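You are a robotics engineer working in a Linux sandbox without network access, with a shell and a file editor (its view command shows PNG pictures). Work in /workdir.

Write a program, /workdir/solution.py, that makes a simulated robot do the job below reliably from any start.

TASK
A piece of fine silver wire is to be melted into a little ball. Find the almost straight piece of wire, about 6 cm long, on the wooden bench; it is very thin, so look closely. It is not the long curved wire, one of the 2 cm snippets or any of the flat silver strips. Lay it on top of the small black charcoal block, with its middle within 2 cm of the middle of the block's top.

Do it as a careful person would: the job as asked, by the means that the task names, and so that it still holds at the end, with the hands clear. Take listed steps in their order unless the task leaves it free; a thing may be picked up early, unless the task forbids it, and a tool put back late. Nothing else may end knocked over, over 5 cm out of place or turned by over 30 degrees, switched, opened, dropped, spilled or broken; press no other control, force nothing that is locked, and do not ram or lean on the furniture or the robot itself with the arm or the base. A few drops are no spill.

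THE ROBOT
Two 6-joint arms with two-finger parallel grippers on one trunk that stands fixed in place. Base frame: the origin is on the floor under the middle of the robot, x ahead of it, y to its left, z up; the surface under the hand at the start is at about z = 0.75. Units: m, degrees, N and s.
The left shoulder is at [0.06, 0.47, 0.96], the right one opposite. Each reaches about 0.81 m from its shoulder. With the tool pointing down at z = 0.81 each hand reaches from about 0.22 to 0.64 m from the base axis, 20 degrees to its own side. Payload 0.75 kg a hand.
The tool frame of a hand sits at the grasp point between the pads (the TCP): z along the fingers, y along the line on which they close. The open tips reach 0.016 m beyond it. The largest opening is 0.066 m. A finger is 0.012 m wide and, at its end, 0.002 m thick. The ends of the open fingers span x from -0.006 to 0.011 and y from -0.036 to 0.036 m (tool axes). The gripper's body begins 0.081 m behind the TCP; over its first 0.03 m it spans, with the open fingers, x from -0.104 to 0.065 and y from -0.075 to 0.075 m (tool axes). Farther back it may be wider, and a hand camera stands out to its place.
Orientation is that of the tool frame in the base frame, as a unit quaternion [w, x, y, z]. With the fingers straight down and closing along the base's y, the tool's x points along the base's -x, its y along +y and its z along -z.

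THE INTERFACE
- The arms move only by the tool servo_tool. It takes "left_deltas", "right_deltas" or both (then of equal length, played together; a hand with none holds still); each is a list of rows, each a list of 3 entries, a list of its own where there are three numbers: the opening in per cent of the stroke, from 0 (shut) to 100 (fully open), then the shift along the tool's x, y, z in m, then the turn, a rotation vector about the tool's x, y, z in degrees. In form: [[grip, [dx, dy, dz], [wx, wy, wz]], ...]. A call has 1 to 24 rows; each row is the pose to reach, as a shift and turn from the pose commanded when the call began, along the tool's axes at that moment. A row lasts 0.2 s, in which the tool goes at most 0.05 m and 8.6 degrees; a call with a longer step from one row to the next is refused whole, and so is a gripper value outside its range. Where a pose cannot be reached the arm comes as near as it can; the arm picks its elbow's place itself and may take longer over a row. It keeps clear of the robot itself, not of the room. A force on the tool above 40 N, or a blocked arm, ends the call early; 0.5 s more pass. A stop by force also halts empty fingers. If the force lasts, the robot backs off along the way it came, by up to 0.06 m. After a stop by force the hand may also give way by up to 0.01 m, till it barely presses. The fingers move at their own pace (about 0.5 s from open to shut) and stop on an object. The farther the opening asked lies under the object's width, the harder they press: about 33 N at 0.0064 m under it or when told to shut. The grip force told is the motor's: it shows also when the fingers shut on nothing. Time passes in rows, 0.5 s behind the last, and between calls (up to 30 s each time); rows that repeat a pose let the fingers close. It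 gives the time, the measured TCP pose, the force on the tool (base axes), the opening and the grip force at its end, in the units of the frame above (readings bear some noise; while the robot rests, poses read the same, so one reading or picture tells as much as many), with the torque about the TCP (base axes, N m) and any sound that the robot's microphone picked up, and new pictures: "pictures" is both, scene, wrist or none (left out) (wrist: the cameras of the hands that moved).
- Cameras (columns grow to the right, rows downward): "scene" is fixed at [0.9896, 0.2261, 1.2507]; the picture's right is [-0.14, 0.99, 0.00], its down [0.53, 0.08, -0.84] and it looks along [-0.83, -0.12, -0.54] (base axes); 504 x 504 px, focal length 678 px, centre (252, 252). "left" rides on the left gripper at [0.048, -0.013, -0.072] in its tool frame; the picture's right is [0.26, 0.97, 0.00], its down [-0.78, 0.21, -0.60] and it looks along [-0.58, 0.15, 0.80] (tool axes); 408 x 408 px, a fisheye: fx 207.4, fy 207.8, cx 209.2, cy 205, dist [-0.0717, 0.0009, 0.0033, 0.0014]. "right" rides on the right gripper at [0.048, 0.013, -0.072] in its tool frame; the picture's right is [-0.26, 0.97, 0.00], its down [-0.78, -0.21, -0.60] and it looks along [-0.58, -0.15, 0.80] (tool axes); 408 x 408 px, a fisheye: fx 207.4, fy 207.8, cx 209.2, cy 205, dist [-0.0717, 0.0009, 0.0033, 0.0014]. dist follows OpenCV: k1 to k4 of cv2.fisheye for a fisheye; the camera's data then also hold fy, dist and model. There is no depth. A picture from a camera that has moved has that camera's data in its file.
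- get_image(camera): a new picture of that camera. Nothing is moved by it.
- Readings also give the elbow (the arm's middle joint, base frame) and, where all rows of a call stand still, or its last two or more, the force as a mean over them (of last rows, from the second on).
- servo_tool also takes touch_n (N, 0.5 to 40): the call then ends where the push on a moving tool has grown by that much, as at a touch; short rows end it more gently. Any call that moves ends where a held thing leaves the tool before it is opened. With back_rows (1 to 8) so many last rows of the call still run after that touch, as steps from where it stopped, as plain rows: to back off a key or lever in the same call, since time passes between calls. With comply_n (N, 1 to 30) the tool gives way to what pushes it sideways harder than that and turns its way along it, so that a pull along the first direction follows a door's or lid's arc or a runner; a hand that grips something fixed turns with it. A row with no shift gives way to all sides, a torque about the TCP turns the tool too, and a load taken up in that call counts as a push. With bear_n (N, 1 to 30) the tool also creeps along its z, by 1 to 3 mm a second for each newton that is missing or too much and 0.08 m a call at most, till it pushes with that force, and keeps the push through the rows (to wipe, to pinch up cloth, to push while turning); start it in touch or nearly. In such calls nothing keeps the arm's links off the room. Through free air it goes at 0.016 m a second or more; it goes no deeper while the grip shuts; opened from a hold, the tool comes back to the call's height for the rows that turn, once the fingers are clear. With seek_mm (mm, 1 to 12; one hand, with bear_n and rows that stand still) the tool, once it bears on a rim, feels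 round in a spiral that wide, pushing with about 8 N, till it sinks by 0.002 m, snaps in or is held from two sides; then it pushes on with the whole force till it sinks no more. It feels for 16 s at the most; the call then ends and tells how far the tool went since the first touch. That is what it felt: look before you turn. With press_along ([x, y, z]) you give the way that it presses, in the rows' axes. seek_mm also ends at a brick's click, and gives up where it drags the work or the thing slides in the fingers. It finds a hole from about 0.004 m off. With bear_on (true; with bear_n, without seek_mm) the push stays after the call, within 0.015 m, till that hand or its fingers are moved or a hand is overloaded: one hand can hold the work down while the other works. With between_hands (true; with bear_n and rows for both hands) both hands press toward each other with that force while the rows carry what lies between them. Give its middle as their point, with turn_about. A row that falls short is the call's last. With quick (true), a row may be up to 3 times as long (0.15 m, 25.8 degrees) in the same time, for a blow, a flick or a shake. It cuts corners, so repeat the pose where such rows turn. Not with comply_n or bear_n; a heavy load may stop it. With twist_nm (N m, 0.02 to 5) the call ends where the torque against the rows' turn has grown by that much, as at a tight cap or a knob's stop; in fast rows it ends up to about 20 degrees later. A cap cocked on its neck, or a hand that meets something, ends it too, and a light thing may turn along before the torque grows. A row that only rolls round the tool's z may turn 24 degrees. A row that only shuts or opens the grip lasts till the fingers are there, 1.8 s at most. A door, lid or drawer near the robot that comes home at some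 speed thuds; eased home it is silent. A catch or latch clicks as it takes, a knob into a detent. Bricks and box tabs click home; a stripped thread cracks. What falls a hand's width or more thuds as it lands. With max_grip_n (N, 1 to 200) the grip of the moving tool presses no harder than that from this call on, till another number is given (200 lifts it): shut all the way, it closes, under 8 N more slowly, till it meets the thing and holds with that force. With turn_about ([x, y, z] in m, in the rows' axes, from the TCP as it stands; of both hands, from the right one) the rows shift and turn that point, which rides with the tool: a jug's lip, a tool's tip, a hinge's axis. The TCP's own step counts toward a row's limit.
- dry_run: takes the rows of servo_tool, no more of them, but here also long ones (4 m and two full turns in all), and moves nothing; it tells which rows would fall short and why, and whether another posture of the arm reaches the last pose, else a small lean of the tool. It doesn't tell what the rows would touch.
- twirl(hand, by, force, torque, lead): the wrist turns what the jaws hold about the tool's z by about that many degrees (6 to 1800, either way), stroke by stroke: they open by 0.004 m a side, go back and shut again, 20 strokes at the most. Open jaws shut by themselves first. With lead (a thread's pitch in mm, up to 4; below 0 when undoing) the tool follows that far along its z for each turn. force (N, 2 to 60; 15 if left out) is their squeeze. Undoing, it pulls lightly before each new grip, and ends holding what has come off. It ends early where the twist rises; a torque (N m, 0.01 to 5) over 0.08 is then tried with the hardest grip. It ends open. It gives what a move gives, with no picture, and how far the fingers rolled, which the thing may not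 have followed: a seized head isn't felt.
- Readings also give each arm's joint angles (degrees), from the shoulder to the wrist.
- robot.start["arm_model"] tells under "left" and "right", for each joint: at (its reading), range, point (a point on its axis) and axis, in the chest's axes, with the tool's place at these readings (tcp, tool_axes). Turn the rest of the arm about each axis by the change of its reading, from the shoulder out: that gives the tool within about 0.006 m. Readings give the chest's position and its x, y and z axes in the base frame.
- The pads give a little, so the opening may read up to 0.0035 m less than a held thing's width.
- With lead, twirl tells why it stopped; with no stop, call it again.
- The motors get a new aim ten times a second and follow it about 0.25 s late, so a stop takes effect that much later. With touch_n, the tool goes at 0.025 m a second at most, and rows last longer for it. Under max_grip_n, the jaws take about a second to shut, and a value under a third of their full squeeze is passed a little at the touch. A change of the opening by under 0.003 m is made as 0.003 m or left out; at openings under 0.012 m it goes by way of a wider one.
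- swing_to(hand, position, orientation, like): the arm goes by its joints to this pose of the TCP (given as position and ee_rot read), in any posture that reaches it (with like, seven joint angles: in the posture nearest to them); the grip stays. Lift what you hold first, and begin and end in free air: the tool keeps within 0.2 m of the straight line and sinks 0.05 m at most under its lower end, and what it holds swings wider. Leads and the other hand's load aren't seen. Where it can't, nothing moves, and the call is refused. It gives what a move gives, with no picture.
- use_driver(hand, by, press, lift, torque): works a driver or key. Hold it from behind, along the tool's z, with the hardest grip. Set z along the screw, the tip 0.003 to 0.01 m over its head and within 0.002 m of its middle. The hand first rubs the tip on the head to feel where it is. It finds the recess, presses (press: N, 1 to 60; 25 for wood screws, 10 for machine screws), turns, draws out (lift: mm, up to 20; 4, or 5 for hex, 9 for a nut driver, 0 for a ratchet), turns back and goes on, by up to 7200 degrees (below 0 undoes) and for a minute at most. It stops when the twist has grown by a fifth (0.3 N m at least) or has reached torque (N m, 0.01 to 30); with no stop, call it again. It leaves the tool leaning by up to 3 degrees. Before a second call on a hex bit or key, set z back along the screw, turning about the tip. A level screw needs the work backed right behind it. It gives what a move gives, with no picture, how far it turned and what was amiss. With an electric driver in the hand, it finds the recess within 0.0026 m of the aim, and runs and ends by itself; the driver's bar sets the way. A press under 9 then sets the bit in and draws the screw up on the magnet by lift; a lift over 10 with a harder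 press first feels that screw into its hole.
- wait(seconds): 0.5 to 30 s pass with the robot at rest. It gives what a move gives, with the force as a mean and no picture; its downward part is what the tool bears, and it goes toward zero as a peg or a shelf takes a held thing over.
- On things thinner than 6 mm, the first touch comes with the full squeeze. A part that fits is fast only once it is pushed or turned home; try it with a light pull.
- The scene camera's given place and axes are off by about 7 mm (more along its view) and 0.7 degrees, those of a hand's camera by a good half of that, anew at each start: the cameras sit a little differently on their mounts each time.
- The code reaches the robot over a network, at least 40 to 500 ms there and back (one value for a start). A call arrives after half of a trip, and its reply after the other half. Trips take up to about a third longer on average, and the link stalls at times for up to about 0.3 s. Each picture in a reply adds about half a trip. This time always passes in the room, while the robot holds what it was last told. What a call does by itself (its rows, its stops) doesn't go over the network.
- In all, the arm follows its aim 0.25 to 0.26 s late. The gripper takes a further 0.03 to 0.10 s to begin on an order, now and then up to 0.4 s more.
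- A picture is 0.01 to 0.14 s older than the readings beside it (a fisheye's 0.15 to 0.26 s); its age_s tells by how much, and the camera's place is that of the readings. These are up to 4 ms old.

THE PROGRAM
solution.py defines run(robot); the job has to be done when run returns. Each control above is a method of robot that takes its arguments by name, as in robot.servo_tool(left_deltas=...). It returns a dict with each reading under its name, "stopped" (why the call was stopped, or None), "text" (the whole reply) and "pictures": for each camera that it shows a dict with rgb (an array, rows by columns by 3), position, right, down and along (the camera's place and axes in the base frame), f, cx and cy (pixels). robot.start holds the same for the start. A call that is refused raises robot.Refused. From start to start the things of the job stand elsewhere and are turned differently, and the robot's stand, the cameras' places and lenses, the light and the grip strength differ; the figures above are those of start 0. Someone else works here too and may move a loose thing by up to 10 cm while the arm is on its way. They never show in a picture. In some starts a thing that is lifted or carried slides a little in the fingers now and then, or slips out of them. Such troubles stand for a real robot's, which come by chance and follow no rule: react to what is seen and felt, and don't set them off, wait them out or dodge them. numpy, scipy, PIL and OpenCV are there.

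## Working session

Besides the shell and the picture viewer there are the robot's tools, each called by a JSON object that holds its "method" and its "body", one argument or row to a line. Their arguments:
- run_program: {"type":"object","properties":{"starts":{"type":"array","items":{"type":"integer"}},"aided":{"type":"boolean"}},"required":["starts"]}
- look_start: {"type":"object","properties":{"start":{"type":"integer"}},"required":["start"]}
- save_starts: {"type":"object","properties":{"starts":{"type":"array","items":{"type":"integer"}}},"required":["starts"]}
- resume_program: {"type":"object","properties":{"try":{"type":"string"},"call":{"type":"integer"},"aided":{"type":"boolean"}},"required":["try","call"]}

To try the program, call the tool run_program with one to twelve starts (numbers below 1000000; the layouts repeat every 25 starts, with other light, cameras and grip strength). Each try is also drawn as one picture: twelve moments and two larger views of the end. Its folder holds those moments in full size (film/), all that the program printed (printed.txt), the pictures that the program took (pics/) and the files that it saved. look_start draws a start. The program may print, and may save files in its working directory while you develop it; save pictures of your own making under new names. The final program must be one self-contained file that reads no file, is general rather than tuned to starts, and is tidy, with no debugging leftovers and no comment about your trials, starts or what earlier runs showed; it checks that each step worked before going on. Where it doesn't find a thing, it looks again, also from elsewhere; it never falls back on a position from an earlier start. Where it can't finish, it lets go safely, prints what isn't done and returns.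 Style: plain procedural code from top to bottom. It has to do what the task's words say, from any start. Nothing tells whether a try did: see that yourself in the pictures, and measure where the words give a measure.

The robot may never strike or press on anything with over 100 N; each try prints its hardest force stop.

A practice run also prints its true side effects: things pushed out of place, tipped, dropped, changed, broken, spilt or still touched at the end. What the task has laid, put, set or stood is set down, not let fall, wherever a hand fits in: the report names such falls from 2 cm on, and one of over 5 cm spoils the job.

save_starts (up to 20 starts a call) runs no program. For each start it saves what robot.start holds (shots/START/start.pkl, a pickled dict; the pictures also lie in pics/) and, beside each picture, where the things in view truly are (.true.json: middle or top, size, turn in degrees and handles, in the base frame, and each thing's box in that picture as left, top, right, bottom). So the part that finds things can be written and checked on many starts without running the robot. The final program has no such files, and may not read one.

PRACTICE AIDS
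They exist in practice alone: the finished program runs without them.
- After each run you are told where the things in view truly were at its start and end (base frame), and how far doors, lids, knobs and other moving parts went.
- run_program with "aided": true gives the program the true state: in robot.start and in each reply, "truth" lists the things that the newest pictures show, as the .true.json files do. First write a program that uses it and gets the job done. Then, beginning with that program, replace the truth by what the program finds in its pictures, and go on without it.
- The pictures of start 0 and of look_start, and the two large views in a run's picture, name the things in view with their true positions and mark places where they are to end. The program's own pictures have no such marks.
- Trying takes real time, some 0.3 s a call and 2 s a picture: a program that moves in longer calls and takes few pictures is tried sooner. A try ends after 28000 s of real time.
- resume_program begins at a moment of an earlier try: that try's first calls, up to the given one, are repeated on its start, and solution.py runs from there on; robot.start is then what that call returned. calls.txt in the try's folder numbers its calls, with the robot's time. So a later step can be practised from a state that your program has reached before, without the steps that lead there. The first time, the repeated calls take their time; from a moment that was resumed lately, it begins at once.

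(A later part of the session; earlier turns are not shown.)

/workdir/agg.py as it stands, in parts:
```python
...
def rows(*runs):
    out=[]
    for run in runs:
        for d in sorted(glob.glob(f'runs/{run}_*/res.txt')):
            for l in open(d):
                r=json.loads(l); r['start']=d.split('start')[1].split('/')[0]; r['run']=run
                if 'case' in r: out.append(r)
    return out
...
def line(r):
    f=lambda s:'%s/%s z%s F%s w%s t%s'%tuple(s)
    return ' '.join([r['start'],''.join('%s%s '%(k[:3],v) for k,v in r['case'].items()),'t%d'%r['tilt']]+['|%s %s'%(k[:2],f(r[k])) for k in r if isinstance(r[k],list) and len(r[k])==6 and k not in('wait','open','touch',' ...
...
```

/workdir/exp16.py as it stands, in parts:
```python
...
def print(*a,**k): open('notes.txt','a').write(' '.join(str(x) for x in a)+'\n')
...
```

```bash
cd /workdir; ls; wc -l *.py; cat vis.py
```

```text
agg.py
cases.py
exp1.py
exp10.py
exp11.py
exp12.py
exp13.py
exp14.py
exp15.py
exp16.py
exp17.py
exp18.py
exp19.py
exp2.py
exp3.py
exp4.py
exp5.py
exp6.py
exp7.py
exp8.py
exp9.py
exp_common.py
pics
runs
shots
show.sh
solution.py
start0
t_arm.py
t_probe.py
t_scan.py
t_scan2.py
t_scan3.py
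t_scan4.py
t_scan5.py
t_tips.py
tmp
tools.py
vis.py
   20 agg.py
    4 cases.py
   24 exp1.py
   42 exp10.py
   43 exp11.py
   46 exp12.py
   50 exp13.py
   62 exp14.py
   59 exp15.py
   95 exp16.py
   22 exp17.py
   18 exp18.py
   57 exp19.py
   31 exp2.py
   26 exp3.py
   36 exp4.py
   11 exp5.py
   48 exp6.py
    6 exp7.py
   16 exp8.py
    9 exp9.py
   91 exp_common.py
  291 solution.py
   25 t_arm.py
   11 t_probe.py
   14 t_scan.py
    8 t_scan2.py
   14 t_scan3.py
    7 t_scan4.py
   14 t_scan5.py
   44 t_tips.py
   28 tools.py
  139 vis.py
 1411 total
import numpy as np, cv2
from scipy.spatial.transform import Rotation
from scipy.optimize import least_squares
BENCH_Z=0.75
def turn(v): return Rotation.from_rotvec(v).as_matrix()
def make_view(p):
    axes=Rotation.from_matrix(np.array([p['right'],p['down'],p['along']],float).T).as_matrix()
    return dict(rgb=np.asarray(p['rgb']),at=np.array(p['position'],float),axes=axes,f=np.array([p['f'],p.get('fy',p['f'])]),
                c=np.array([p['cx'],p['cy']])-0.5,dist=np.array(p['dist']) if p.get('model')=='fisheye' else None)
def project(view,P):
    q=(P-view['at'])@view['axes']
    r=np.hypot(q[...,0],q[...,1])+1e-9
    th=np.arctan2(r,q[...,2])
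    if view['dist'] is None: rad=np.tan(np.minimum(th,1.4))
    else: rad=th*np.polyval(np.r_[view['dist'][::-1],1],np.minimum(th,1.6)**2)
    return q[...,:2]*(rad/r)[...,None]*view['f']+view['c']
def rays(view,uv):
    m=(np.asarray(uv,float)-view['c'])/view['f']
    r=np.hypot(m[...,0],m[...,1])+1e-9
    if view['dist'] is None: th=np.arctan(r)
    else:
        th=r
        for _ in range(12): th=r/np.polyval(np.r_[view['dist'][::-1],1],np.minimum(th,1.6)**2)
    return np.concatenate([m*(np.sin(th)/r)[...,None],np.cos(th)[...,None]],-1)@view['axes'].T
def sample(view,img,P,interp=cv2.INTER_LINEAR):
    uv=project(view,P).astype(np.float32)
    return cv2.remap(img,uv[...,0],uv[...,1],interp)
def grid(x0,x1,y0,y1,step,z=BENCH_Z):
    X,Y=np.meshgrid(np.arange(x0,x1,step),np.arange(y0,y1,step),indexing='ij')
    return np.dstack([X,Y,np.full_like(X,z)])
MAP=grid(0.2,0.75,-0.25,0.42,0.001)
def blur(a,s): return cv2.GaussianBlur(a,(0,0),s)
def disc(r): return cv2.getStructuringElement(cv2.MORPH_ELLIPSE,(2*r+1,2*r+1))
def wood_mask(view):
    lg=np.log(blur(view['rgb'].astype(np.float32),0.8)+4)
    feat=np.dstack([lg.mean(2),lg[...,0]-lg[...,2],lg[...,1]-(lg[...,0]+lg[...,2])/2])
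    s=sample(view,feat,grid(0.3,0.58,-0.08,0.24,0.004)).reshape(-1,3)
    s=s[s[:,0]>np.percentile(s[:,0],90)-0.7]
    m=np.median(s,0)
    d=feat-m
    view['feat']=feat; view['wood_colour']=m
    return ((d[...,0]>-0.5)&(d[...,0]<0.5)&(np.abs(d[...,1])<0.3)&(np.abs(d[...,2])<0.08)).astype(np.uint8)
def grain(view):
    if 'wood' not in view: view['wood']=wood_mask(view)
    inner=cv2.erode(view['wood'],disc(2)).astype(np.float32)
    uv=project(view,MAP).astype(np.float32)
    g=cv2.remap(view['feat'][...,0],uv[...,0],uv[...,1],cv2.INTER_LINEAR)
    m=(cv2.remap(inner,uv[...,0],uv[...,1],cv2.INTER_LINEAR)>0.99).astype(np.float32)
    d=MAP-view['at']; dist=np.linalg.norm(d,axis=2)
    m*=dist**2/np.abs(d[...,2])/view['f'][0]<0.0035
    sm=lambda a,s: blur(a*m,s)/(blur(m,s)+1e-4)
    h=sm(g,1.0)-sm(g,5.0)
    h=np.clip(h/np.sqrt(sm(h*h,8)+1e-5),-2,2)*m
    return h,m
def register(view,ref,reaches=(35,12,5,3),verbose=False):
    view=dict(view); at0,axes0=view['at'],view['axes']
    for reach in reaches:
        h,m=grain(view)
        half=24 if reach>8 else 16
        A=[];B=[];W=[]
        gx,gy=np.gradient(h)
        e=half+reach
        for i in range(e,h.shape[0]-e,16):
            for j in range(e,h.shape[1]-e,16):
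                box=np.s_[i-half:i+half+1,j-half:j+half+1]
                if m[box].mean()<0.6 or ref[1][box].mean()<0.5: continue
                c=cv2.matchTemplate(ref[0][i-e:i+e+1,j-e:j+e+1],h[box],cv2.TM_CCORR)/np.sqrt((h[box]**2).sum()*h[box].size*0.8)
                a,b=np.unravel_index(c.argmax(),c.shape)
                if c[a,b]<0.3 or min(a,b)==0 or max(a,b)==2*reach: continue
                caa=2*c[a,b]-c[a-1,b]-c[a+1,b]+1e-6; cbb=2*c[a,b]-c[a,b-1]-c[a,b+1]+1e-6
                da=(c[a+1,b]-c[a-1,b])/2/caa; db=(c[a,b+1]-c[a,b-1])/2/cbb
                A.append(MAP[i,j]); B.append(MAP[i,j,:2]+0.001*np.array([a+da-reach,b+db-reach])); W.append(np.sqrt([caa,cbb])*c[a,b])
        if len(A)<8: return None
        A=np.array(A);B=np.array(B);W=np.array(W); W/=np.median(W)
        local=(A-view['at'])@view['axes']
        def misses(x):
            d=local@(turn(x[3:])@axes0).T; at=at0+x[:3]
            return at[:2]+d[:,:2]*((BENCH_Z-at[2])/d[:,2:])-B
        x=np.r_[view['at']-at0,Rotation.from_matrix(view['axes']@axes0.T).as_rotvec()]
        for s in (reach*0.0004,reach*0.0002,max(reach*0.0001,0.0005)):
            x=least_squares(lambda x:np.r_[(misses(x)*W).ravel()/s,x[:3]/0.015,x[3:]/0.08],x,loss='cauchy',x_scale=[.01]*3+[.05]*3).x
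        view['at']=at0+x[:3]; view['axes']=turn(x[3:])@axes0
        err=np.linalg.norm(misses(x),axis=1)
        view['agree']=int((err<0.0015).sum()); view['tried']=len(A)
        if verbose: print(reach,len(A),view['agree'],np.round(np.median(err)*1000,2),np.round(x[:3]*1000,1),np.round(np.degrees(x[3:]),2))
    return view

WIRE_LENGTH=0.058; WIRE_BOW=0.0024
STEP=0.0005
def unit(deg): return np.array([np.cos(np.radians(deg)),np.sin(np.radians(deg)),0.0])
def line_evidence(view,centre,reach,heading,z=BENCH_Z):
    """rows across, columns along heading"""
    t=np.arange(-reach,reach+STEP/2,STEP)
    P=np.array([centre[0],centre[1],z])+t[:,None,None]*unit(heading+90)+t[None,:,None]*unit(heading)
    return P
def flat_view(view,centre,reach,z=BENCH_Z):
    t=np.arange(-reach,reach+STEP/2,STEP)
    P=np.array([centre[0],centre[1],z])+t[:,None,None]*unit(90)+t[None,:,None]*unit(0)
    lum=np.log(view['rgb'].astype(np.float32).mean(2)+6)
    if 'wood' not in view: view['wood']=wood_mask(view)
    ok=(view['feat'][...,0]>view['wood_colour'][0]-0.7).astype(np.float32)
    return sample(view,lum,P,cv2.INTER_CUBIC),sample(view,ok,P)
def wire_candidates(view,centre,reach,count=5,headings=np.arange(-90,90,2.5),dbg=None):
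    L,ok=flat_view(view,centre,reach)
    n=L.shape[0]; mid=(n-1)/2
    pixel=np.linalg.norm(view['at']-[centre[0],centre[1],BENCH_Z])/view['f'][0]
    d=int(np.clip(round(1.7*pixel/STEP),3,5))
    found=[]
    best=np.full((n,n),-9,np.float32)
    for heading in headings:
        M=cv2.getRotationMatrix2D((mid,mid),float(heading),1)
        l=cv2.warpAffine(L,M,(n,n),flags=cv2.INTER_CUBIC,borderMode=cv2.BORDER_REPLICATE)
        m=cv2.warpAffine(ok,M,(n,n))
        s=cv2.blur(l,(7,1)); a,b=np.roll(s,d,0),np.roll(s,-d,0)
        a2,b2=np.roll(s,d+3,0),np.roll(s,-d-3,0)
        lo=np.minimum(np.minimum(a,b),np.minimum(a2,b2)+0.04); hi=np.maximum(np.maximum(a,b),np.maximum(a2,b2)-0.04)
        e=np.maximum(lo-l,l-hi)
        e=cv2.dilate(e,np.ones((2,5),np.uint8))
        e=np.clip(e/0.2,0,1)*np.roll(m,d+3,0)*np.roll(m,-d-3,0)
        e=cv2.blur(e,(10,1))
        for side in (1,-1):
            def part(u,off=0): 
                return np.roll(e,(-int(round(side*WIRE_BOW*(2*u/WIRE_LENGTH)**2/STEP))+off,-int(round(u/STEP))),(0,1))
            parts=[part(u) for u in (np.arange(12)-5.5)*WIRE_LENGTH/12]
            thirds=[sum(parts[i:i+3])/3 for i in range(0,12,3)]
            on=0.5*sum(thirds)/4+0.5*np.minimum.reduce(thirds)
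            beside=(np.roll(on,6,0)+np.roll(on,-6,0)+np.roll(on,9,0)+np.roll(on,-9,0))/4
            beyond=np.maximum(*[cv2.dilate((part(k*0.0335)+part(k*0.0385))/2,np.ones((3,1),np.uint8)) for k in (1,-1)])
            score=on-beside-0.5*np.maximum(beyond-beside,0)
            for _ in range(3):
                i,j=np.unravel_index(score.argmax(),score.shape)
                p=np.array([centre[0],centre[1],BENCH_Z])+(i-mid)*STEP*unit(heading+90)+(j-mid)*STEP*unit(heading)
                found.append(dict(score=float(score[i,j]),at=p,heading=heading,side=side,on=float(on[i,j]),beyond=float(beyond[i,j])))
                score[max(i-8,0):i+8,max(j-60,0):j+60]=-9
    found.sort(key=lambda w:-w['score']); out=[]
    for w in found:
        if all(abs((w['at']-o['at'])@unit(o['heading']+90))>0.005 or np.linalg.norm(w['at']-o['at'])>0.04 for o in out): out.append(w)
        if len(out)==count: break
    return out
```

```bash
cd /workdir; cat exp_common.py; cat cases.py; cat exp15.py; cat agg.py; cat tools.py
```

```text
import pickle
LOG=[]
def read_pose(r,h='left'):
    w,x,y,z=r[h+'_ee_rot']
    return np.array(r[h+'_position'],float), Rotation.from_quat([x,y,z,w]).as_matrix()
def tool_axes(heading,lean=0,roll=0):
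    return Rotation.from_euler('ZXY',[heading,roll,-lean],degrees=True).as_matrix()@np.diag([-1.,1,-1])
def find_tips(r):
    v=make_view(r['pictures']['left']); p,R=read_pose(r)
    v['at']=R.T@(v['at']-p); v['axes']=R.T@v['axes']
    lum=v['rgb'].astype('f4').mean(2); out=[]
    for k,a1,a2 in ((-1,171,93),(1,116,30.5)):
        c=project(v,np.array([0.009,k*0.033,0.015]))
        U,V=np.meshgrid(np.arange(-22,22.1,.5)+c[0],np.arange(-22,22.1,.5)+c[1])
        g=lambda o: cv2.remap(lum,(U+o[0]).astype('f4'),(V+o[1]).astype('f4'),cv2.INTER_LINEAR)
        es=[]
        for a,sgn in ((a1,1),(a2,-1)):
            d=unit(a)[:2]; n=unit(a+90*sgn)[:2]
            es.append(np.maximum(sum(g(d*t+n)-g(d*t-n) for t in range(2,14))/12,0))
        s=np.sqrt(es[0]*es[1]); i=np.unravel_index(s.argmax(),s.shape); out.append((s[i],np.array([U[i],V[i]])))
    f=least_squares(lambda x:np.concatenate([project(v,x+[0,k*0.033,0])-b[1] for k,b in zip((-1,1),out)]),[0.009,0,0.015],x_scale=.001)
    return f.x,np.abs(f.fun).max(),min(o[0] for o in out)
S={}
def send(robot,p,R,grip,h='left',step=0.03,hold=1,n=1,**kw):
    p0,R0=S['cmd',h]; p=np.array(p,float)
    d=R0.T@(p-p0); w=Rotation.from_matrix(R0.T@R).as_rotvec(degrees=True)
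    n=int(max(n,np.ceil(np.linalg.norm(d)/step),np.ceil(np.linalg.norm(w)/7)))
    rows=[[grip,list(d*min(1,(i+1)/n)),list(w*min(1,(i+1)/n))] for i in range(n+hold)]
    r=robot.servo_tool(**{h+'_deltas':rows},**kw)
    S['cmd',h]=(p,R); S['r']=r; LOG.append(r)
    if r['stopped']: print('STOPPED',r['stopped']); S['cmd',h]=read_pose(r,h)
    return r
def tip_now():
    p,R=read_pose(S['r'])
    return p+R@S['tip']+S['shift'],S['twist']@R
def look(tag=''):
    r=S['r']; v=make_view(r['pictures']['left']); p,R=read_pose(r)
    tip=p+R@S['tip']; at=v['at']; axes=v['axes']
    v['at']=tip+S['shift']+S['twist']@(at-tip); v['axes']=S['twist']@axes
    w=register(v,S['ref'],(35,12,5,3) if not S.get('reg') else (14,5,3))
    if w is None: print('no registration'); return v
    S['reg']=True
    S['twist']=w['axes']@axes.T; S['shift']=w['at']+S['twist']@(tip-at)-tip
    r['view']=dict(at=w['at'],axes=w['axes']); r['tag']=tag
    if tag=='survey': print('look',tag,w['agree'],w['tried'],'shift',np.round(S['shift']*1000,1),'twist',np.round(Rotation.from_matrix(S['twist']).as_rotvec(degrees=True),1),'tip',np.round(tip_now()[0],4))
    return w
def goto(robot,tip,R,grip,rel=False,**kw):
    Rr=S['twist'].T@R; pr=np.array(tip)-S['shift']-Rr@S['tip']
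    if rel:
        p,R1=read_pose(S['r']); pc,Rc=S['cmd','left']
        pr=pc+pr-p; Rr=Rr@R1.T@Rc
    return send(robot,pr,Rr,grip,**kw)
def begin(robot):
    r=robot.start; LOG.append(r); S['r']=r
    for h in ('left','right'): S['cmd',h]=read_pose(r,h)
    S['tip']=np.array([0.009,0,0.015]); S['shift']=np.zeros(3); S['twist']=np.eye(3)
    send(robot,[0.3,-0.38,1.05],tool_axes(0),100,h='right',step=0.045)
    r=send(robot,[0.3,0.45,1.05],tool_axes(0),100,step=0.045,pictures='scene')
    S['scene']=make_view(r['pictures']['scene']); S['ref']=grain(S['scene'])
def truth_of(name):
    for r in LOG[::-1]:
        for t in r.get('truth',[]):
            if t['name']==name: return t
def shift_by(robot,dp,dR,grip,step=0.03,hold=1,**kw):
    p,R=read_pose(S['r'])
    d=R.T@np.array(dp,float); w=R.T@np.degrees(dR)
    n=int(max(1,np.ceil(np.linalg.norm(d)/step),np.ceil(np.linalg.norm(w)/8)))
    rows=[[grip,list(d*min(1,(i+1)/n)),list(w*min(1,(i+1)/n))] for i in range(n+hold)][:24]
    r=robot.servo_tool(left_deltas=rows,**kw); S['r']=r; LOG.append(r)
    if r['stopped']: print('STOPPED',r['stopped'][:70])
    return r
Z3=np.zeros(3)
def toward(robot,tip,R,grip,**kw):
    Rr=S['twist'].T@R; pr=np.array(tip)-S['shift']-Rr@S['tip']; p,R1=read_pose(S['r'])
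    return shift_by(robot,pr-p,Rotation.from_matrix(Rr@R1.T).as_rotvec(),grip,**kw)
def miss(tip,R):
    t,Rt=tip_now(); return t-tip,Rotation.from_matrix(Rt@R.T).as_rotvec(degrees=True)
def settle(robot,tip,R,grip,tol=0.001,ztol=0.003,atol=0.8,n=6,**kw):
    for i in range(n):
        toward(robot,tip,R,grip,**kw); e,a=miss(tip,R)
        if abs(e@R[:,1])<tol and np.linalg.norm(e[:2])<3*tol and abs(e[2])<ztol and np.abs(a).max()<atol: break
    if i==n-1: print('  settle',i+1,np.round(e*1000,1),np.round(a,1))
def snap(robot,tag=''):
    g=robot.get_image(camera='left'); r=dict(S['r']); r['pictures']=g['pictures']; r['truth']=g.get('truth',[]); S['r']=r; LOG.append(r)
    return look(tag)
def wire_truth(r):
    return [(t['centre'],t['yaw'],t['tilt'],t['foot_top_z']) for t in r.get('truth',[]) if t['name']=='short silver wire']
def run(robot):
    try: trial(robot)
    finally: pickle.dump(LOG,open('log.pkl','wb'))
SEED=3; TRIES=8
def choose(rng,n,flipped):
    grip,force=[(0,1),(0,2),(0,4),(85,200)][n%4]
    return dict(grip=grip,force=force,press=int(rng.choice([1,10])),lean=0)
import json
def st(r):
    w=wire_truth(r)
    return [round(r['left_finger_gap']*1000,1),r['left_finger_force'],round(r['left_position'][2]*1000-750,1),round(r['left_contact_force'][2]),round(w[0][0][2]*1000-750) if w else None,w[0][2] if w else None]
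def down(): return list(read_pose(S['r'])[1].T@[0,0,-1.])
def touch(robot,grip,press):
    for k in range(4):
        z=S['r']['left_position'][2]; r=shift_by(robot,Z3,Z3,grip,hold=5,bear_n=press,press_along=down())
        if z-r['left_position'][2]<0.00025 and r['left_contact_force'][2]>5: break
    return r
def note(**a): open('res.txt','a').write(json.dumps(a,default=float)+'\n')
def print(*a,**k): open('notes.txt','a').write(' '.join(str(x) for x in a)+'\n')
GRIP={12:18,8:12,6:9,4:6,2:3}
def trial(robot):
    begin(robot)
    rng=np.random.default_rng(int(S['scene']['rgb'].sum())+SEED)
    r=toward(robot,[0.42,0.05,0.93],tool_axes(-45,10),100,hold=3,pictures='wrist'); t=find_tips(r); S['tip']=corner=t[0]; look('survey')
    off=None
    for n in range(TRIES):
        t=truth_of('short silver wire'); c=np.array(t['centre'],float); flipped=t['tilt']>90
        hd=(t['yaw']+(-23.5 if flipped else 23.5)+150)%180-150
        case=choose(rng,n,flipped)
        lean=case.get('lean',0); S['tip']=corner-([0.005,0,0] if abs(lean)<6 else [0,0,0] if lean>0 else [0.01,0,0])
        at=c+(0 if off is None else off)
        toward(robot,[at[0],at[1],0.80],tool_axes(hd,lean),60,max_grip_n=200)
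        settle(robot,[at[0],at[1],0.78],tool_axes(hd,lean),60,tol=0.005,ztol=0.006,atol=4); v=snap(robot,'hover')
        w=wire_candidates(v,at,0.055,1,hd+np.arange(-8,9,1.))[0]
        if w['score']<0.3 or np.linalg.norm(w['at']-at)>0.035: note(end='no wire'); return
        at=w['at']; hd=w['heading']; off=at-c
        u=case.get('along',0)/1000
        g=at+unit(hd)*u+unit(hd+90)*(w['side']*WIRE_BOW*(2*u/WIRE_LENGTH)**2)
        R=tool_axes(hd+w['side']*np.degrees(8*WIRE_BOW/WIRE_LENGTH**2*u),lean,-w['side']*case.get('roll',0))
        pre=GRIP[case['pre']]; wide=pre if case['pre']>=6 else 18
        settle(robot,[g[0],g[1],0.765],R,wide,step=0.01); snap(robot,'low')
        settle(robot,[g[0],g[1],0.755],R,wide,step=0.005)
        r=touch(robot,wide,1); out=dict(case=case,tilt=t['tilt'],side=w['side'],touch=st(r))
        e,a=miss(np.array([g[0],g[1],0.75]),R); out['off']=[round(x,1) for x in (1000*e@unit(hd),1000*e@unit(hd+90)*w['side'],-w['side']*a@unit(hd),a@unit(hd+90))]
        if wide!=pre: r=shift_by(robot,Z3,Z3,pre,hold=2); r=touch(robot,pre,1); out['cage']=st(r)
        P=case['press']
        if P>1: r=shift_by(robot,Z3,Z3,pre,hold=8,bear_n=P,press_along=down()); out['press']=st(r)
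        r=shift_by(robot,Z3,Z3,0,hold=0,max_grip_n=case['force']); out['shut']=st(r)
        if case.get('post'): r=shift_by(robot,Z3,Z3,0,hold=6,bear_n=case['post'],press_along=down()); out['post']=st(r)
        if P>1 or case.get('post'): r=shift_by(robot,Z3,Z3,0,hold=6,bear_n=1,press_along=down()); out['ease']=st(r)
        r=shift_by(robot,[0,0,0.010],Z3,0,step=0.005,hold=0); out['lift']=st(r)
        r=shift_by(robot,[0,0,0.03],Z3,0,step=0.007,hold=0); out['up']=st(r)
        wt=wire_truth(r); held=bool(wt and wt[0][0][2]>0.757)
        if held:
            r=robot.wait(seconds=3); S['r']=dict(S['r'],**r); out['wait']=st(r)
            settle(robot,[g[0],g[1],0.757],R,0,step=0.005,tol=0.003,atol=3)
            touch(robot,0,1)
            r=shift_by(robot,Z3,Z3,9,hold=1,max_grip_n=200); out['open']=st(r)
            r=shift_by(robot,[0,0,0.04],Z3,9,step=0.01,hold=1)
        r=shift_by(robot,Z3,Z3,60,hold=0)
        if not wire_truth(r):
            r=robot.get_image(camera='left'); LOG.append(r)
        lost=not wire_truth(r) or wire_truth(r)[0][0][2]<0.7
        note(held=held,lost=bool(lost),**out)
        if lost: return
        for x in LOG[:-3]: x.pop('pictures',None)
import sys,glob,json,collections
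def rows(*runs):
    out=[]
    for run in runs:
        for d in sorted(glob.glob(f'runs/{run}_*/res.txt')):
            for l in open(d):
                r=json.loads(l); r['start']=d.split('start')[1].split('/')[0]; r['run']=run
                if 'case' in r: out.append(r)
    return out
def table(R,key):
    T=collections.defaultdict(lambda:[0,0,0])
    for r in R: t=T[key(r)]; t[0]+=1; t[1]+=r['held']; t[2]+=r['lost']
    print('  '.join('%s n%d H%d L%d;'%(k,*T[k]) for k in sorted(T,key=str)))
def line(r):
    f=lambda s:'%s/%s z%s F%s w%s t%s'%tuple(s)
    return ' '.join([r['start'],''.join('%s%s '%(k[:3],v) for k,v in r['case'].items()),'t%d'%r['tilt']]+['|%s %s'%(k[:2],f(r[k])) for k in r if isinstance(r[k],list) and len(r[k])==6 and k not in('wait','open','touch','cage')]+['HELD'*r['held']+'LOST'*r['lost']])
if __name__=='__main__':
    R=rows(*sys.argv[1:])
    for k in R[0]['case']: print(k,end=': '); table(R,lambda r:r['case'].get(k))
    print('start',end=': '); table(R,lambda r:r['start'])
import json,pickle,numpy as np,cv2
def truth(s):
    out={}
    for c in ['scene','left','right']:
        for t in json.load(open(f'shots/{s}/pics/000_{c}.true.json'))['things']:
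            out.setdefault(t['name'],t)
    return out
def load(s): return pickle.load(open(f'shots/{s}/start.pkl','rb'))
def save(n,rgb): cv2.imwrite(n,np.ascontiguousarray(rgb[...,::-1]) if rgb.ndim==3 else rgb)
def project(p,P):
    P=np.asarray(P,float); d=P-p['position']
    x=d@p['right']; y=d@p['down']; z=d@p['along']
    if p.get('model')=='fisheye':
        r=np.hypot(x,y)+1e-12; th=np.arctan2(r,z); k=p['dist']; t2=th*th
        td=th*(1+t2*(k[0]+t2*(k[1]+t2*(k[2]+t2*k[3]))))
        return p['cx']+p['f']*td*x/r, p['cy']+p['fy']*td*y/r
    return p['cx']+p['f']*x/z, p['cy']+p.get('fy',p['f'])*y/z
def top(p,x0,x1,y0,y1,res,z=0.75):
    X,Y=np.meshgrid(np.arange(x1,x0,-res),np.arange(y1,y0,-res),indexing='ij')
    u,v=project(p,np.dstack([X,Y,X*0+z]))
    return cv2.remap(p['rgb'],(u-.5).astype('f4'),(v-.5).astype('f4'),cv2.INTER_CUBIC)
def sheet(ims,n,name,scale=1):
    ims=[cv2.resize(np.ascontiguousarray(i if i.ndim==3 else np.dstack([i]*3)),None,fx=scale,fy=scale,interpolation=cv2.INTER_CUBIC) for i in ims]
    H=max(i.shape[0] for i in ims); W=max(i.shape[1] for i in ims)
    ims=[np.pad(i,((0,H-i.shape[0]),(0,W-i.shape[1]),(0,0))) for i in ims]
    while len(ims)%n: ims.append(ims[0]*0)
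    save(name,np.vstack([np.hstack(ims[i:i+n]) for i in range(0,len(ims),n)]))
def log(run): return pickle.load(open(f'runs/{run}/log.pkl','rb'))
```

View /workdir/start0/pics/000_scene.png

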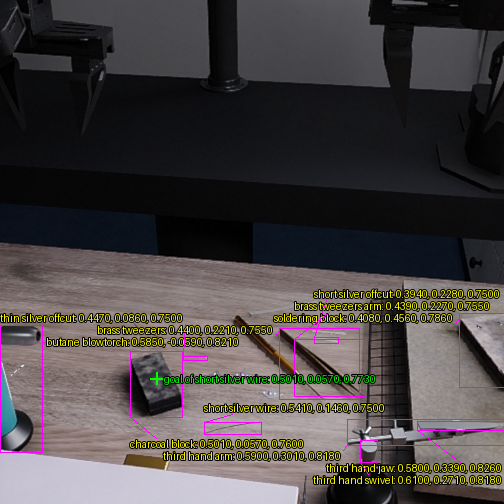

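```bash
cd /workdir; cat exp16.py; ls runs | tr '\n' ' '; python3 agg.py 020; python3 - <<'E'
from agg import *
for r in rows('020'): print(line(r))
E
cat runs/020_start2/res.txt | head -20
```

```text
import json
def st(r):
    w=wire_truth(r)
    return [round(r['left_finger_gap']*1000,1),r['left_finger_force'],round(r['left_position'][2]*1000-750,1),round(r['left_contact_force'][2]),round(w[0][0][2]*1000-750) if w else None,w[0][2] if w else None]
def down(): return list(read_pose(S['r'])[1].T@[0,0,-1.])
def touch(robot,grip,press):
    for k in range(4):
        z=S['r']['left_position'][2]; r=shift_by(robot,Z3,Z3,grip,hold=5,bear_n=press,press_along=down())
        if z-r['left_position'][2]<0.00025 and r['left_contact_force'][2]>5: break
    return r
def note(**a): open('res.txt','a').write(json.dumps(a,default=lambda x:x.tolist() if hasattr(x,'tolist') else float(x))+'\n')
def print(*a,**k): open('notes.txt','a').write(' '.join(str(x) for x in a)+'\n')
def edge_line(scene):
    lum=sample(scene,np.log(scene['rgb'].astype('f4').mean(2)+6),MAP); wood=sample(scene,scene['wood'].astype('f4'),MAP)
    P=[]
    for j in range(150,500,4):
        w=wood[:200,j]>0.5
        run=np.convolve(w,np.ones(25),'valid')>=24
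        if not run.any(): continue
        i=run.argmax()
        if i<6: continue
        g=np.gradient(lum[:,j]); k=i-4+g[i-4:i+4].argmax(); P.append(MAP[k,j,:2])
    P=np.array(P); f=least_squares(lambda x:x[0]+x[1]*P[:,1]-P[:,0],[np.median(P[:,0]),0],loss='cauchy',f_scale=0.001)
    return f.x
def wire_now():
    t=truth_of('short silver wire'); return np.array(t['centre'],float),(t['yaw']+(-23.5 if t['tilt']>90 else 23.5)+135)%180-135
def stroke(robot,ahead,deg,grip):
    c,h=wire_now(); t,R=tip_now(); e=c+S['off']-t; h+=S['dh']
    now=np.degrees(np.arctan2(-R[1,0],-R[0,0]))
    goal=t+unit(h)*(e@unit(h))*0.7-unit(h+90)*ahead
    Rg=tool_axes(now+deg); w=Rotation.from_matrix(Rg@R.T).as_rotvec(); w[:2]*=0.5
    arm=read_pose(S['r'])[1]@S['tip']
    d=goal-t+arm-turn(w)@arm; d[2]=0
    r=shift_by(robot,d,w,grip,step=0.003,hold=3,bear_n=1,press_along=down())
    c,h=wire_now(); t,R=tip_now(); e=c+S['off']-t
    print('stroke',np.round(d[:2]*1000),round(deg),'tip',np.round(t*1000,1),'tool %.1f'%np.degrees(np.arctan2(-R[1,0],-R[0,0])),'wire',c,h,'rel %.1f %.1f'%(1000*e@unit(h),1000*e@unit(h+90)),'gap',r['left_finger_gap'],np.round(r['left_contact_force']))
def trial(robot):
    begin(robot)
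    rng=np.random.default_rng(int(S['scene']['rgb'].sum())+SEED)
    r=toward(robot,[0.42,0.05,0.93],tool_axes(-45,10),100,hold=3,pictures='wrist'); t=find_tips(r); S['tip']=t[0]-[0.005,0,0]; look('survey')
    E=edge_line(S['scene']); edge=lambda y:E[0]+E[1]*y; print('edge',E)
    t=truth_of('short silver wire'); c=np.array(t['centre'],float); hd=t['yaw']+23.5
    toward(robot,[c[0],c[1],0.80],tool_axes(hd),60)
    settle(robot,[c[0],c[1],0.78],tool_axes(hd),60,tol=0.005,ztol=0.006,atol=4); v=snap(robot,'hover')
    w=wire_candidates(v,c,0.055,1,hd+np.arange(-8,9,1.))[0]; g=w['at']; dh=w['heading']-hd; hd=w['heading']; off=g-c
    R=tool_axes(hd)
    settle(robot,[g[0],g[1],0.765],R,9,step=0.01); snap(robot,'low')
    settle(robot,[g[0],g[1],0.755],R,9,step=0.005); touch(robot,9,1)
    S['dh']=dh; S['off']=off
    shift_by(robot,Z3,Z3,6,hold=2)
    for k in range(12):
        if wire_now()[1]+dh>-45: break
        stroke(robot,0,10,6)
    for k in range(30):
        c,h=wire_now(); left=c[0]+off[0]-edge(c[1])-0.0125
        if left<0.0015: break
        stroke(robot,min(0.015,left*0.9),0,6)
    for k in range(12):
        if wire_now()[1]+dh>-12: break
        stroke(robot,0,10,6)
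    snap(robot,'pushed')
    shift_by(robot,Z3,Z3,12,hold=2)
    shift_by(robot,[0,0,0.035],Z3,12,step=0.01)
    for n in range(TRIES):
        case=choose(rng,n,False)
        t=truth_of('short silver wire'); flipped=t['tilt']>90
        hd=(t['yaw']+dh+(-23.5 if flipped else 23.5)+90)%180-90; c=np.array(t['centre'])+off
        u=(c[0]-edge(c[1])+0.010)/np.cos(np.radians(hd))
        g=c-unit(hd)*u; R=tool_axes(hd)
        if u>0.030 or abs(hd)>30: note(end='far',u=u,hd=hd); return
        settle(robot,[g[0],g[1],0.765],R,18,step=0.01,max_grip_n=200); snap(robot,'over')
        r=shift_by(robot,Z3,Z3,18,hold=0)
        settle(robot,[g[0],g[1],0.75-case['deep']/1000],R,18,step=0.005,ztol=0.0015); r=S['r']
        out=dict(case=case,tilt=t['tilt'],u=round(u*1000),hd=round(hd),down=st(r))
        if case['pre']!=18: r=shift_by(robot,Z3,Z3,case['pre'],hold=2)
        r=shift_by(robot,Z3,Z3,0,hold=0,max_grip_n=case['force']); out['shut']=st(r)
        r=shift_by(robot,Z3,Z3,0,hold=3); out['stay']=st(r); p0=read_pose(r)
        r=shift_by(robot,[0,0,0.045],Z3,0,step=0.007,hold=0,pictures='wrist' if n<3 else 'none'); out['up']=st(r)
        wt=wire_truth(r); held=bool(wt and wt[0][0][2]>0.757)
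        if held:
            r=robot.wait(seconds=2); S['r']=dict(S['r'],**r); out['wait']=st(r)
            drop=wire_truth(r)[0][0][2]-0.751; z=tip_now()[0][2]-drop
            back=np.array([edge(g[1])-0.010,g[1],z])
            settle(robot,back+[0,0,0.008],tool_axes(0),0,step=0.005,tol=0.002,atol=3)
            settle(robot,back,tool_axes(0),0,step=0.005,tol=0.002,atol=3,ztol=0.0015); out['set']=st(S['r'])
            r=shift_by(robot,Z3,Z3,12,hold=1,max_grip_n=200); out['open']=st(r)
            r=shift_by(robot,[0,0,0.045],Z3,12,step=0.01,hold=1)
        r=shift_by(robot,Z3,Z3,18,hold=0)
        if not wire_truth(r):
            r=robot.get_image(camera='left'); LOG.append(r)
        lost=not wire_truth(r) or wire_truth(r)[0][0][2]<0.7
        note(held=held,lost=bool(lost),**out)
        if lost: return
        if n>3:
            for x in LOG[60:-3]: x.pop('pictures',None)
002_start0 003_start2 004_start0 004_start2 005_start0 006_start0 007_start3 008_start3 009_start3 010_start7 011_start7 012_start7 013_start7 014_start2 014_start7 015_start3 015_start7 016_start28 016_start32 017_start28 017_start7 018_start28 018_start7 019_start10 019_start13 019_start2 019_start27 019_start3 019_start35 019_start38 019_start53 019_start57 019_start7 019_start8 019_start82 020_start2 020_start27 020_start28 020_start3 020_start38 020_start53 020_start57 020_start7 020_start8 021_start2 021_start27 021_start28 021_start3 021_start32 021_start38 021_start7 021_start8 022_start3 022_start7 023_start7 024_start3 024_start7 025_start2 025_start7 026_start7 027_start28 027_start3 027_start8 # look survey 309 345 shift [-11.4  -5.7   9.4] twist [ 1.4 -7.8 -4.2] tip [0.41  0.043 0.939]
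# STOPPED stopped in row 4 (left hand): the force on the tool passed its limit a
flat 1 {'along': 0, 'press': 1, 'force': 6, 'post': 25, 'lean': 0} 8.0/0.1 z18.7 F9 w0 t0 | off 0.1 0.4 rot 0.2 -0.1 | SHUT 0.6/1.9 z18.8 F6 w1 t20 | POST 0.0/0.4 z19.0 F3 w0 t3 | 0.0/0.5 z19.2 F6 w0 t2 | 0.0/0.0 z19.5 F-4 w0 t0 | UP 0.0/0.1 z45.2 F-9 w0 t0 
flat 1 {'along': 0, 'press': 1, 'force': 6, 'post': 12, 'lean': 0} 8.0/0.0 z18.9 F9 w0 t0 | off -0.3 -0.4 rot -0.0 -0.0 | SHUT 0.0/0.0 z18.9 F7 w0 t0 | POST 0.0/0.0 z18.8 F15 w0 t0 | 0.0/0.0 z18.9 F6 w0 t0 | 0.0/0.0 z19.2 F-3 w0 t0 | UP 0.0/0.0 z43.6 F-9 w0 t0 
# STOPPED stopped in row 7 (left hand): the force on the tool passed its limit a
flat 1 {'along': -4, 'press': 1, 'force': 6, 'post': 25, 'lean': 0} 7.7/0.0 z19.2 F6 w0 t0 | off -1.8 -0.8 rot -0.4 0.3 | SHUT 0.0/1.4 z19.0 F10 w2 t70 | POST 0.0/1.3 z19.0 F4 w2 t70 | 0.0/0.9 z19.2 F6 w2 t66 | 0.0/0.1 z19.3 F-5 w2 t69 | UP 0.0/0.0 z45.4 F-10 w0 t0 
flat 1 {'along': 0, 'press': 1, 'force': 6, 'post': 12, 'lean': 0} 8.0/0.0 z18.8 F8 w0 t0 | off 0.3 -0.5 rot 0.1 -0.2 | SHUT 0.3/1.6 z19.2 F8 w2 t70 | POST 0.3/2.0 z19.0 F13 w2 t70 | 0.3/1.4 z19.3 F7 w2 t70 | 0.0/0.7 z19.6 F-3 w2 t72 | UP 0.0/0.0 z42.1 F-10 w0 t1 
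# STOPPED stopped in row 1 (left hand): the force on the tool passed its limit a
flat 1 {'along': 0, 'press': 1, 'force': 6, 'post': 25, 'lean': 0} 8.0/0.0 z18.8 F8 w0 t0 | off -1.1 -0.4 rot 0.1 -0.1 | SHUT 0.0/0.9 z19.4 F4 w1 t4 | POST 0.6/2.1 z18.9 F32 w1 t5 | 0.0/0.1 z19.6 F6 w0 t1 | 0.0/0.0 z19.7 F-2 w0 t0 | UP 0.0/0.0 z42.1 F-10 w0 t0 
flat 1 {'along': 0, 'press': 1, 'force': 6, 'post': 12, 'lean': 5} 8.0/0.0 z18.8 F9 w0 t0 | off -0.7 -0.6 rot -0.1 -0.1 | SHUT 0.0/0.8 z19.4 F6 w2 t78 | POST 0.0/1.4 z18.9 F15 w2 t73 | 0.0/0.6 z19.1 F8 w2 t73 | 0.0/0.2 z19.2 F-2 w2 t77 | UP 0.0/0.1 z41.6 F-10 w3 t119 
# STOPPED stopped in row 1 (left hand): the force on the tool passed its limit a
FLIP -1 {'along': 4, 'press': 1, 'force': 6, 'post': 12, 'lean': 5} 8.0/0.1 z19.3 F8 w0 t180 | off 0.3 -0.3 rot 0.1 0.1 | SHUT 0.0/0.1 z20.1 F1 w0 t180 | POST 0.0/0.1 z19.3 F18 w0 t180 | 0.0/0.7 z19.4 F3 w0 t180 | 0.0/0.0 z19.4 F-3 w0 t180 | UP 0.0/0.1 z42.7 F-10 w0 t180 
FLIP -1 {'along': 0, 'press': 1, 'force': 6, 'post': 12, 'lean': 5} 8.0/0.0 z19.4 F8 w0 t180 | off 0.3 -0.3 rot 0.0 -0.1 | SHUT 0.0/26.1 z19.4 F9 w0 t180 | POST 0.0/25.6 z19.4 F16 w0 t180 | 0.0/25.4 z19.4 F6 w0 t180 | 0.0/25.6 z19.5 F-4 w0 t0 | UP 0.0/25.8 z42.4 F-9 w0 t0 
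flat 1 {'along': -4, 'press': 1, 'force': 6, 'post': 25, 'lean': 0} 8.0/0.0 z18.7 F9 w0 t0 | off 0.8 -0.1 rot 0.1 -0.3 | SHUT 0.6/1.7 z18.6 F7 w0 t0 | POST 0.6/2.1 z18.6 F30 w1 t17 | 0.6/2.0 z18.7 F6 w1 t17 | 0.6/1.7 z19.0 F-4 w1 t20 | UP 0.6/2.5 z44.1 F-8 w26 t20 HELD
flat 1 {'along': 0, 'press': 1, 'force': 6, 'post': 12, 'lean': 5} 8.3/0.2 z19.1 F9 w0 t0 | off 1.4 0.6 rot 0.2 -0.4 | SHUT 0.0/25.3 z20.1 F9 w0 t0 | POST 0.0/25.3 z19.6 F17 w0 t2 | 0.0/26.4 z19.8 F5 w1 t5 | 0.0/26.0 z19.9 F-2 w1 t5 | UP 0.0/26.2 z43.9 F-10 w0 t0 Traceback (most recent call last):
  File "/workdir/agg.py", line 18, in <module>
    R=rows(*sys.argv[1:])
  File "/workdir/agg.py", line 7, in rows
    r=json.loads(l); r['start']=d.split('start')[1].split('/')[0]; r['run']=run
    return _default_decoder.decode(s)
           ~~~~~~~~~~~~~~~~~~~~~~~^^^
    obj, end = self.raw_decode(s, idx=_w(s, 0).end())
               ~~~~~~~~~~~~~~~^^^^^^^^^^^^^^^^^^^^^^^
    raise JSONDecodeError("Expecting value", s, err.value) from None
json.decoder.JSONDecodeError: Expecting value: line 1 column 1 (char 0)
Traceback (most recent call last):
  File "<stdin>", line 2, in <module>
  File "/workdir/agg.py", line 7, in rows
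    r=json.loads(l); r['start']=d.split('start')[1].split('/')[0]; r['run']=run
json.decoder.JSONDecodeError: Expecting value: line 1 column 1 (char 0)
```

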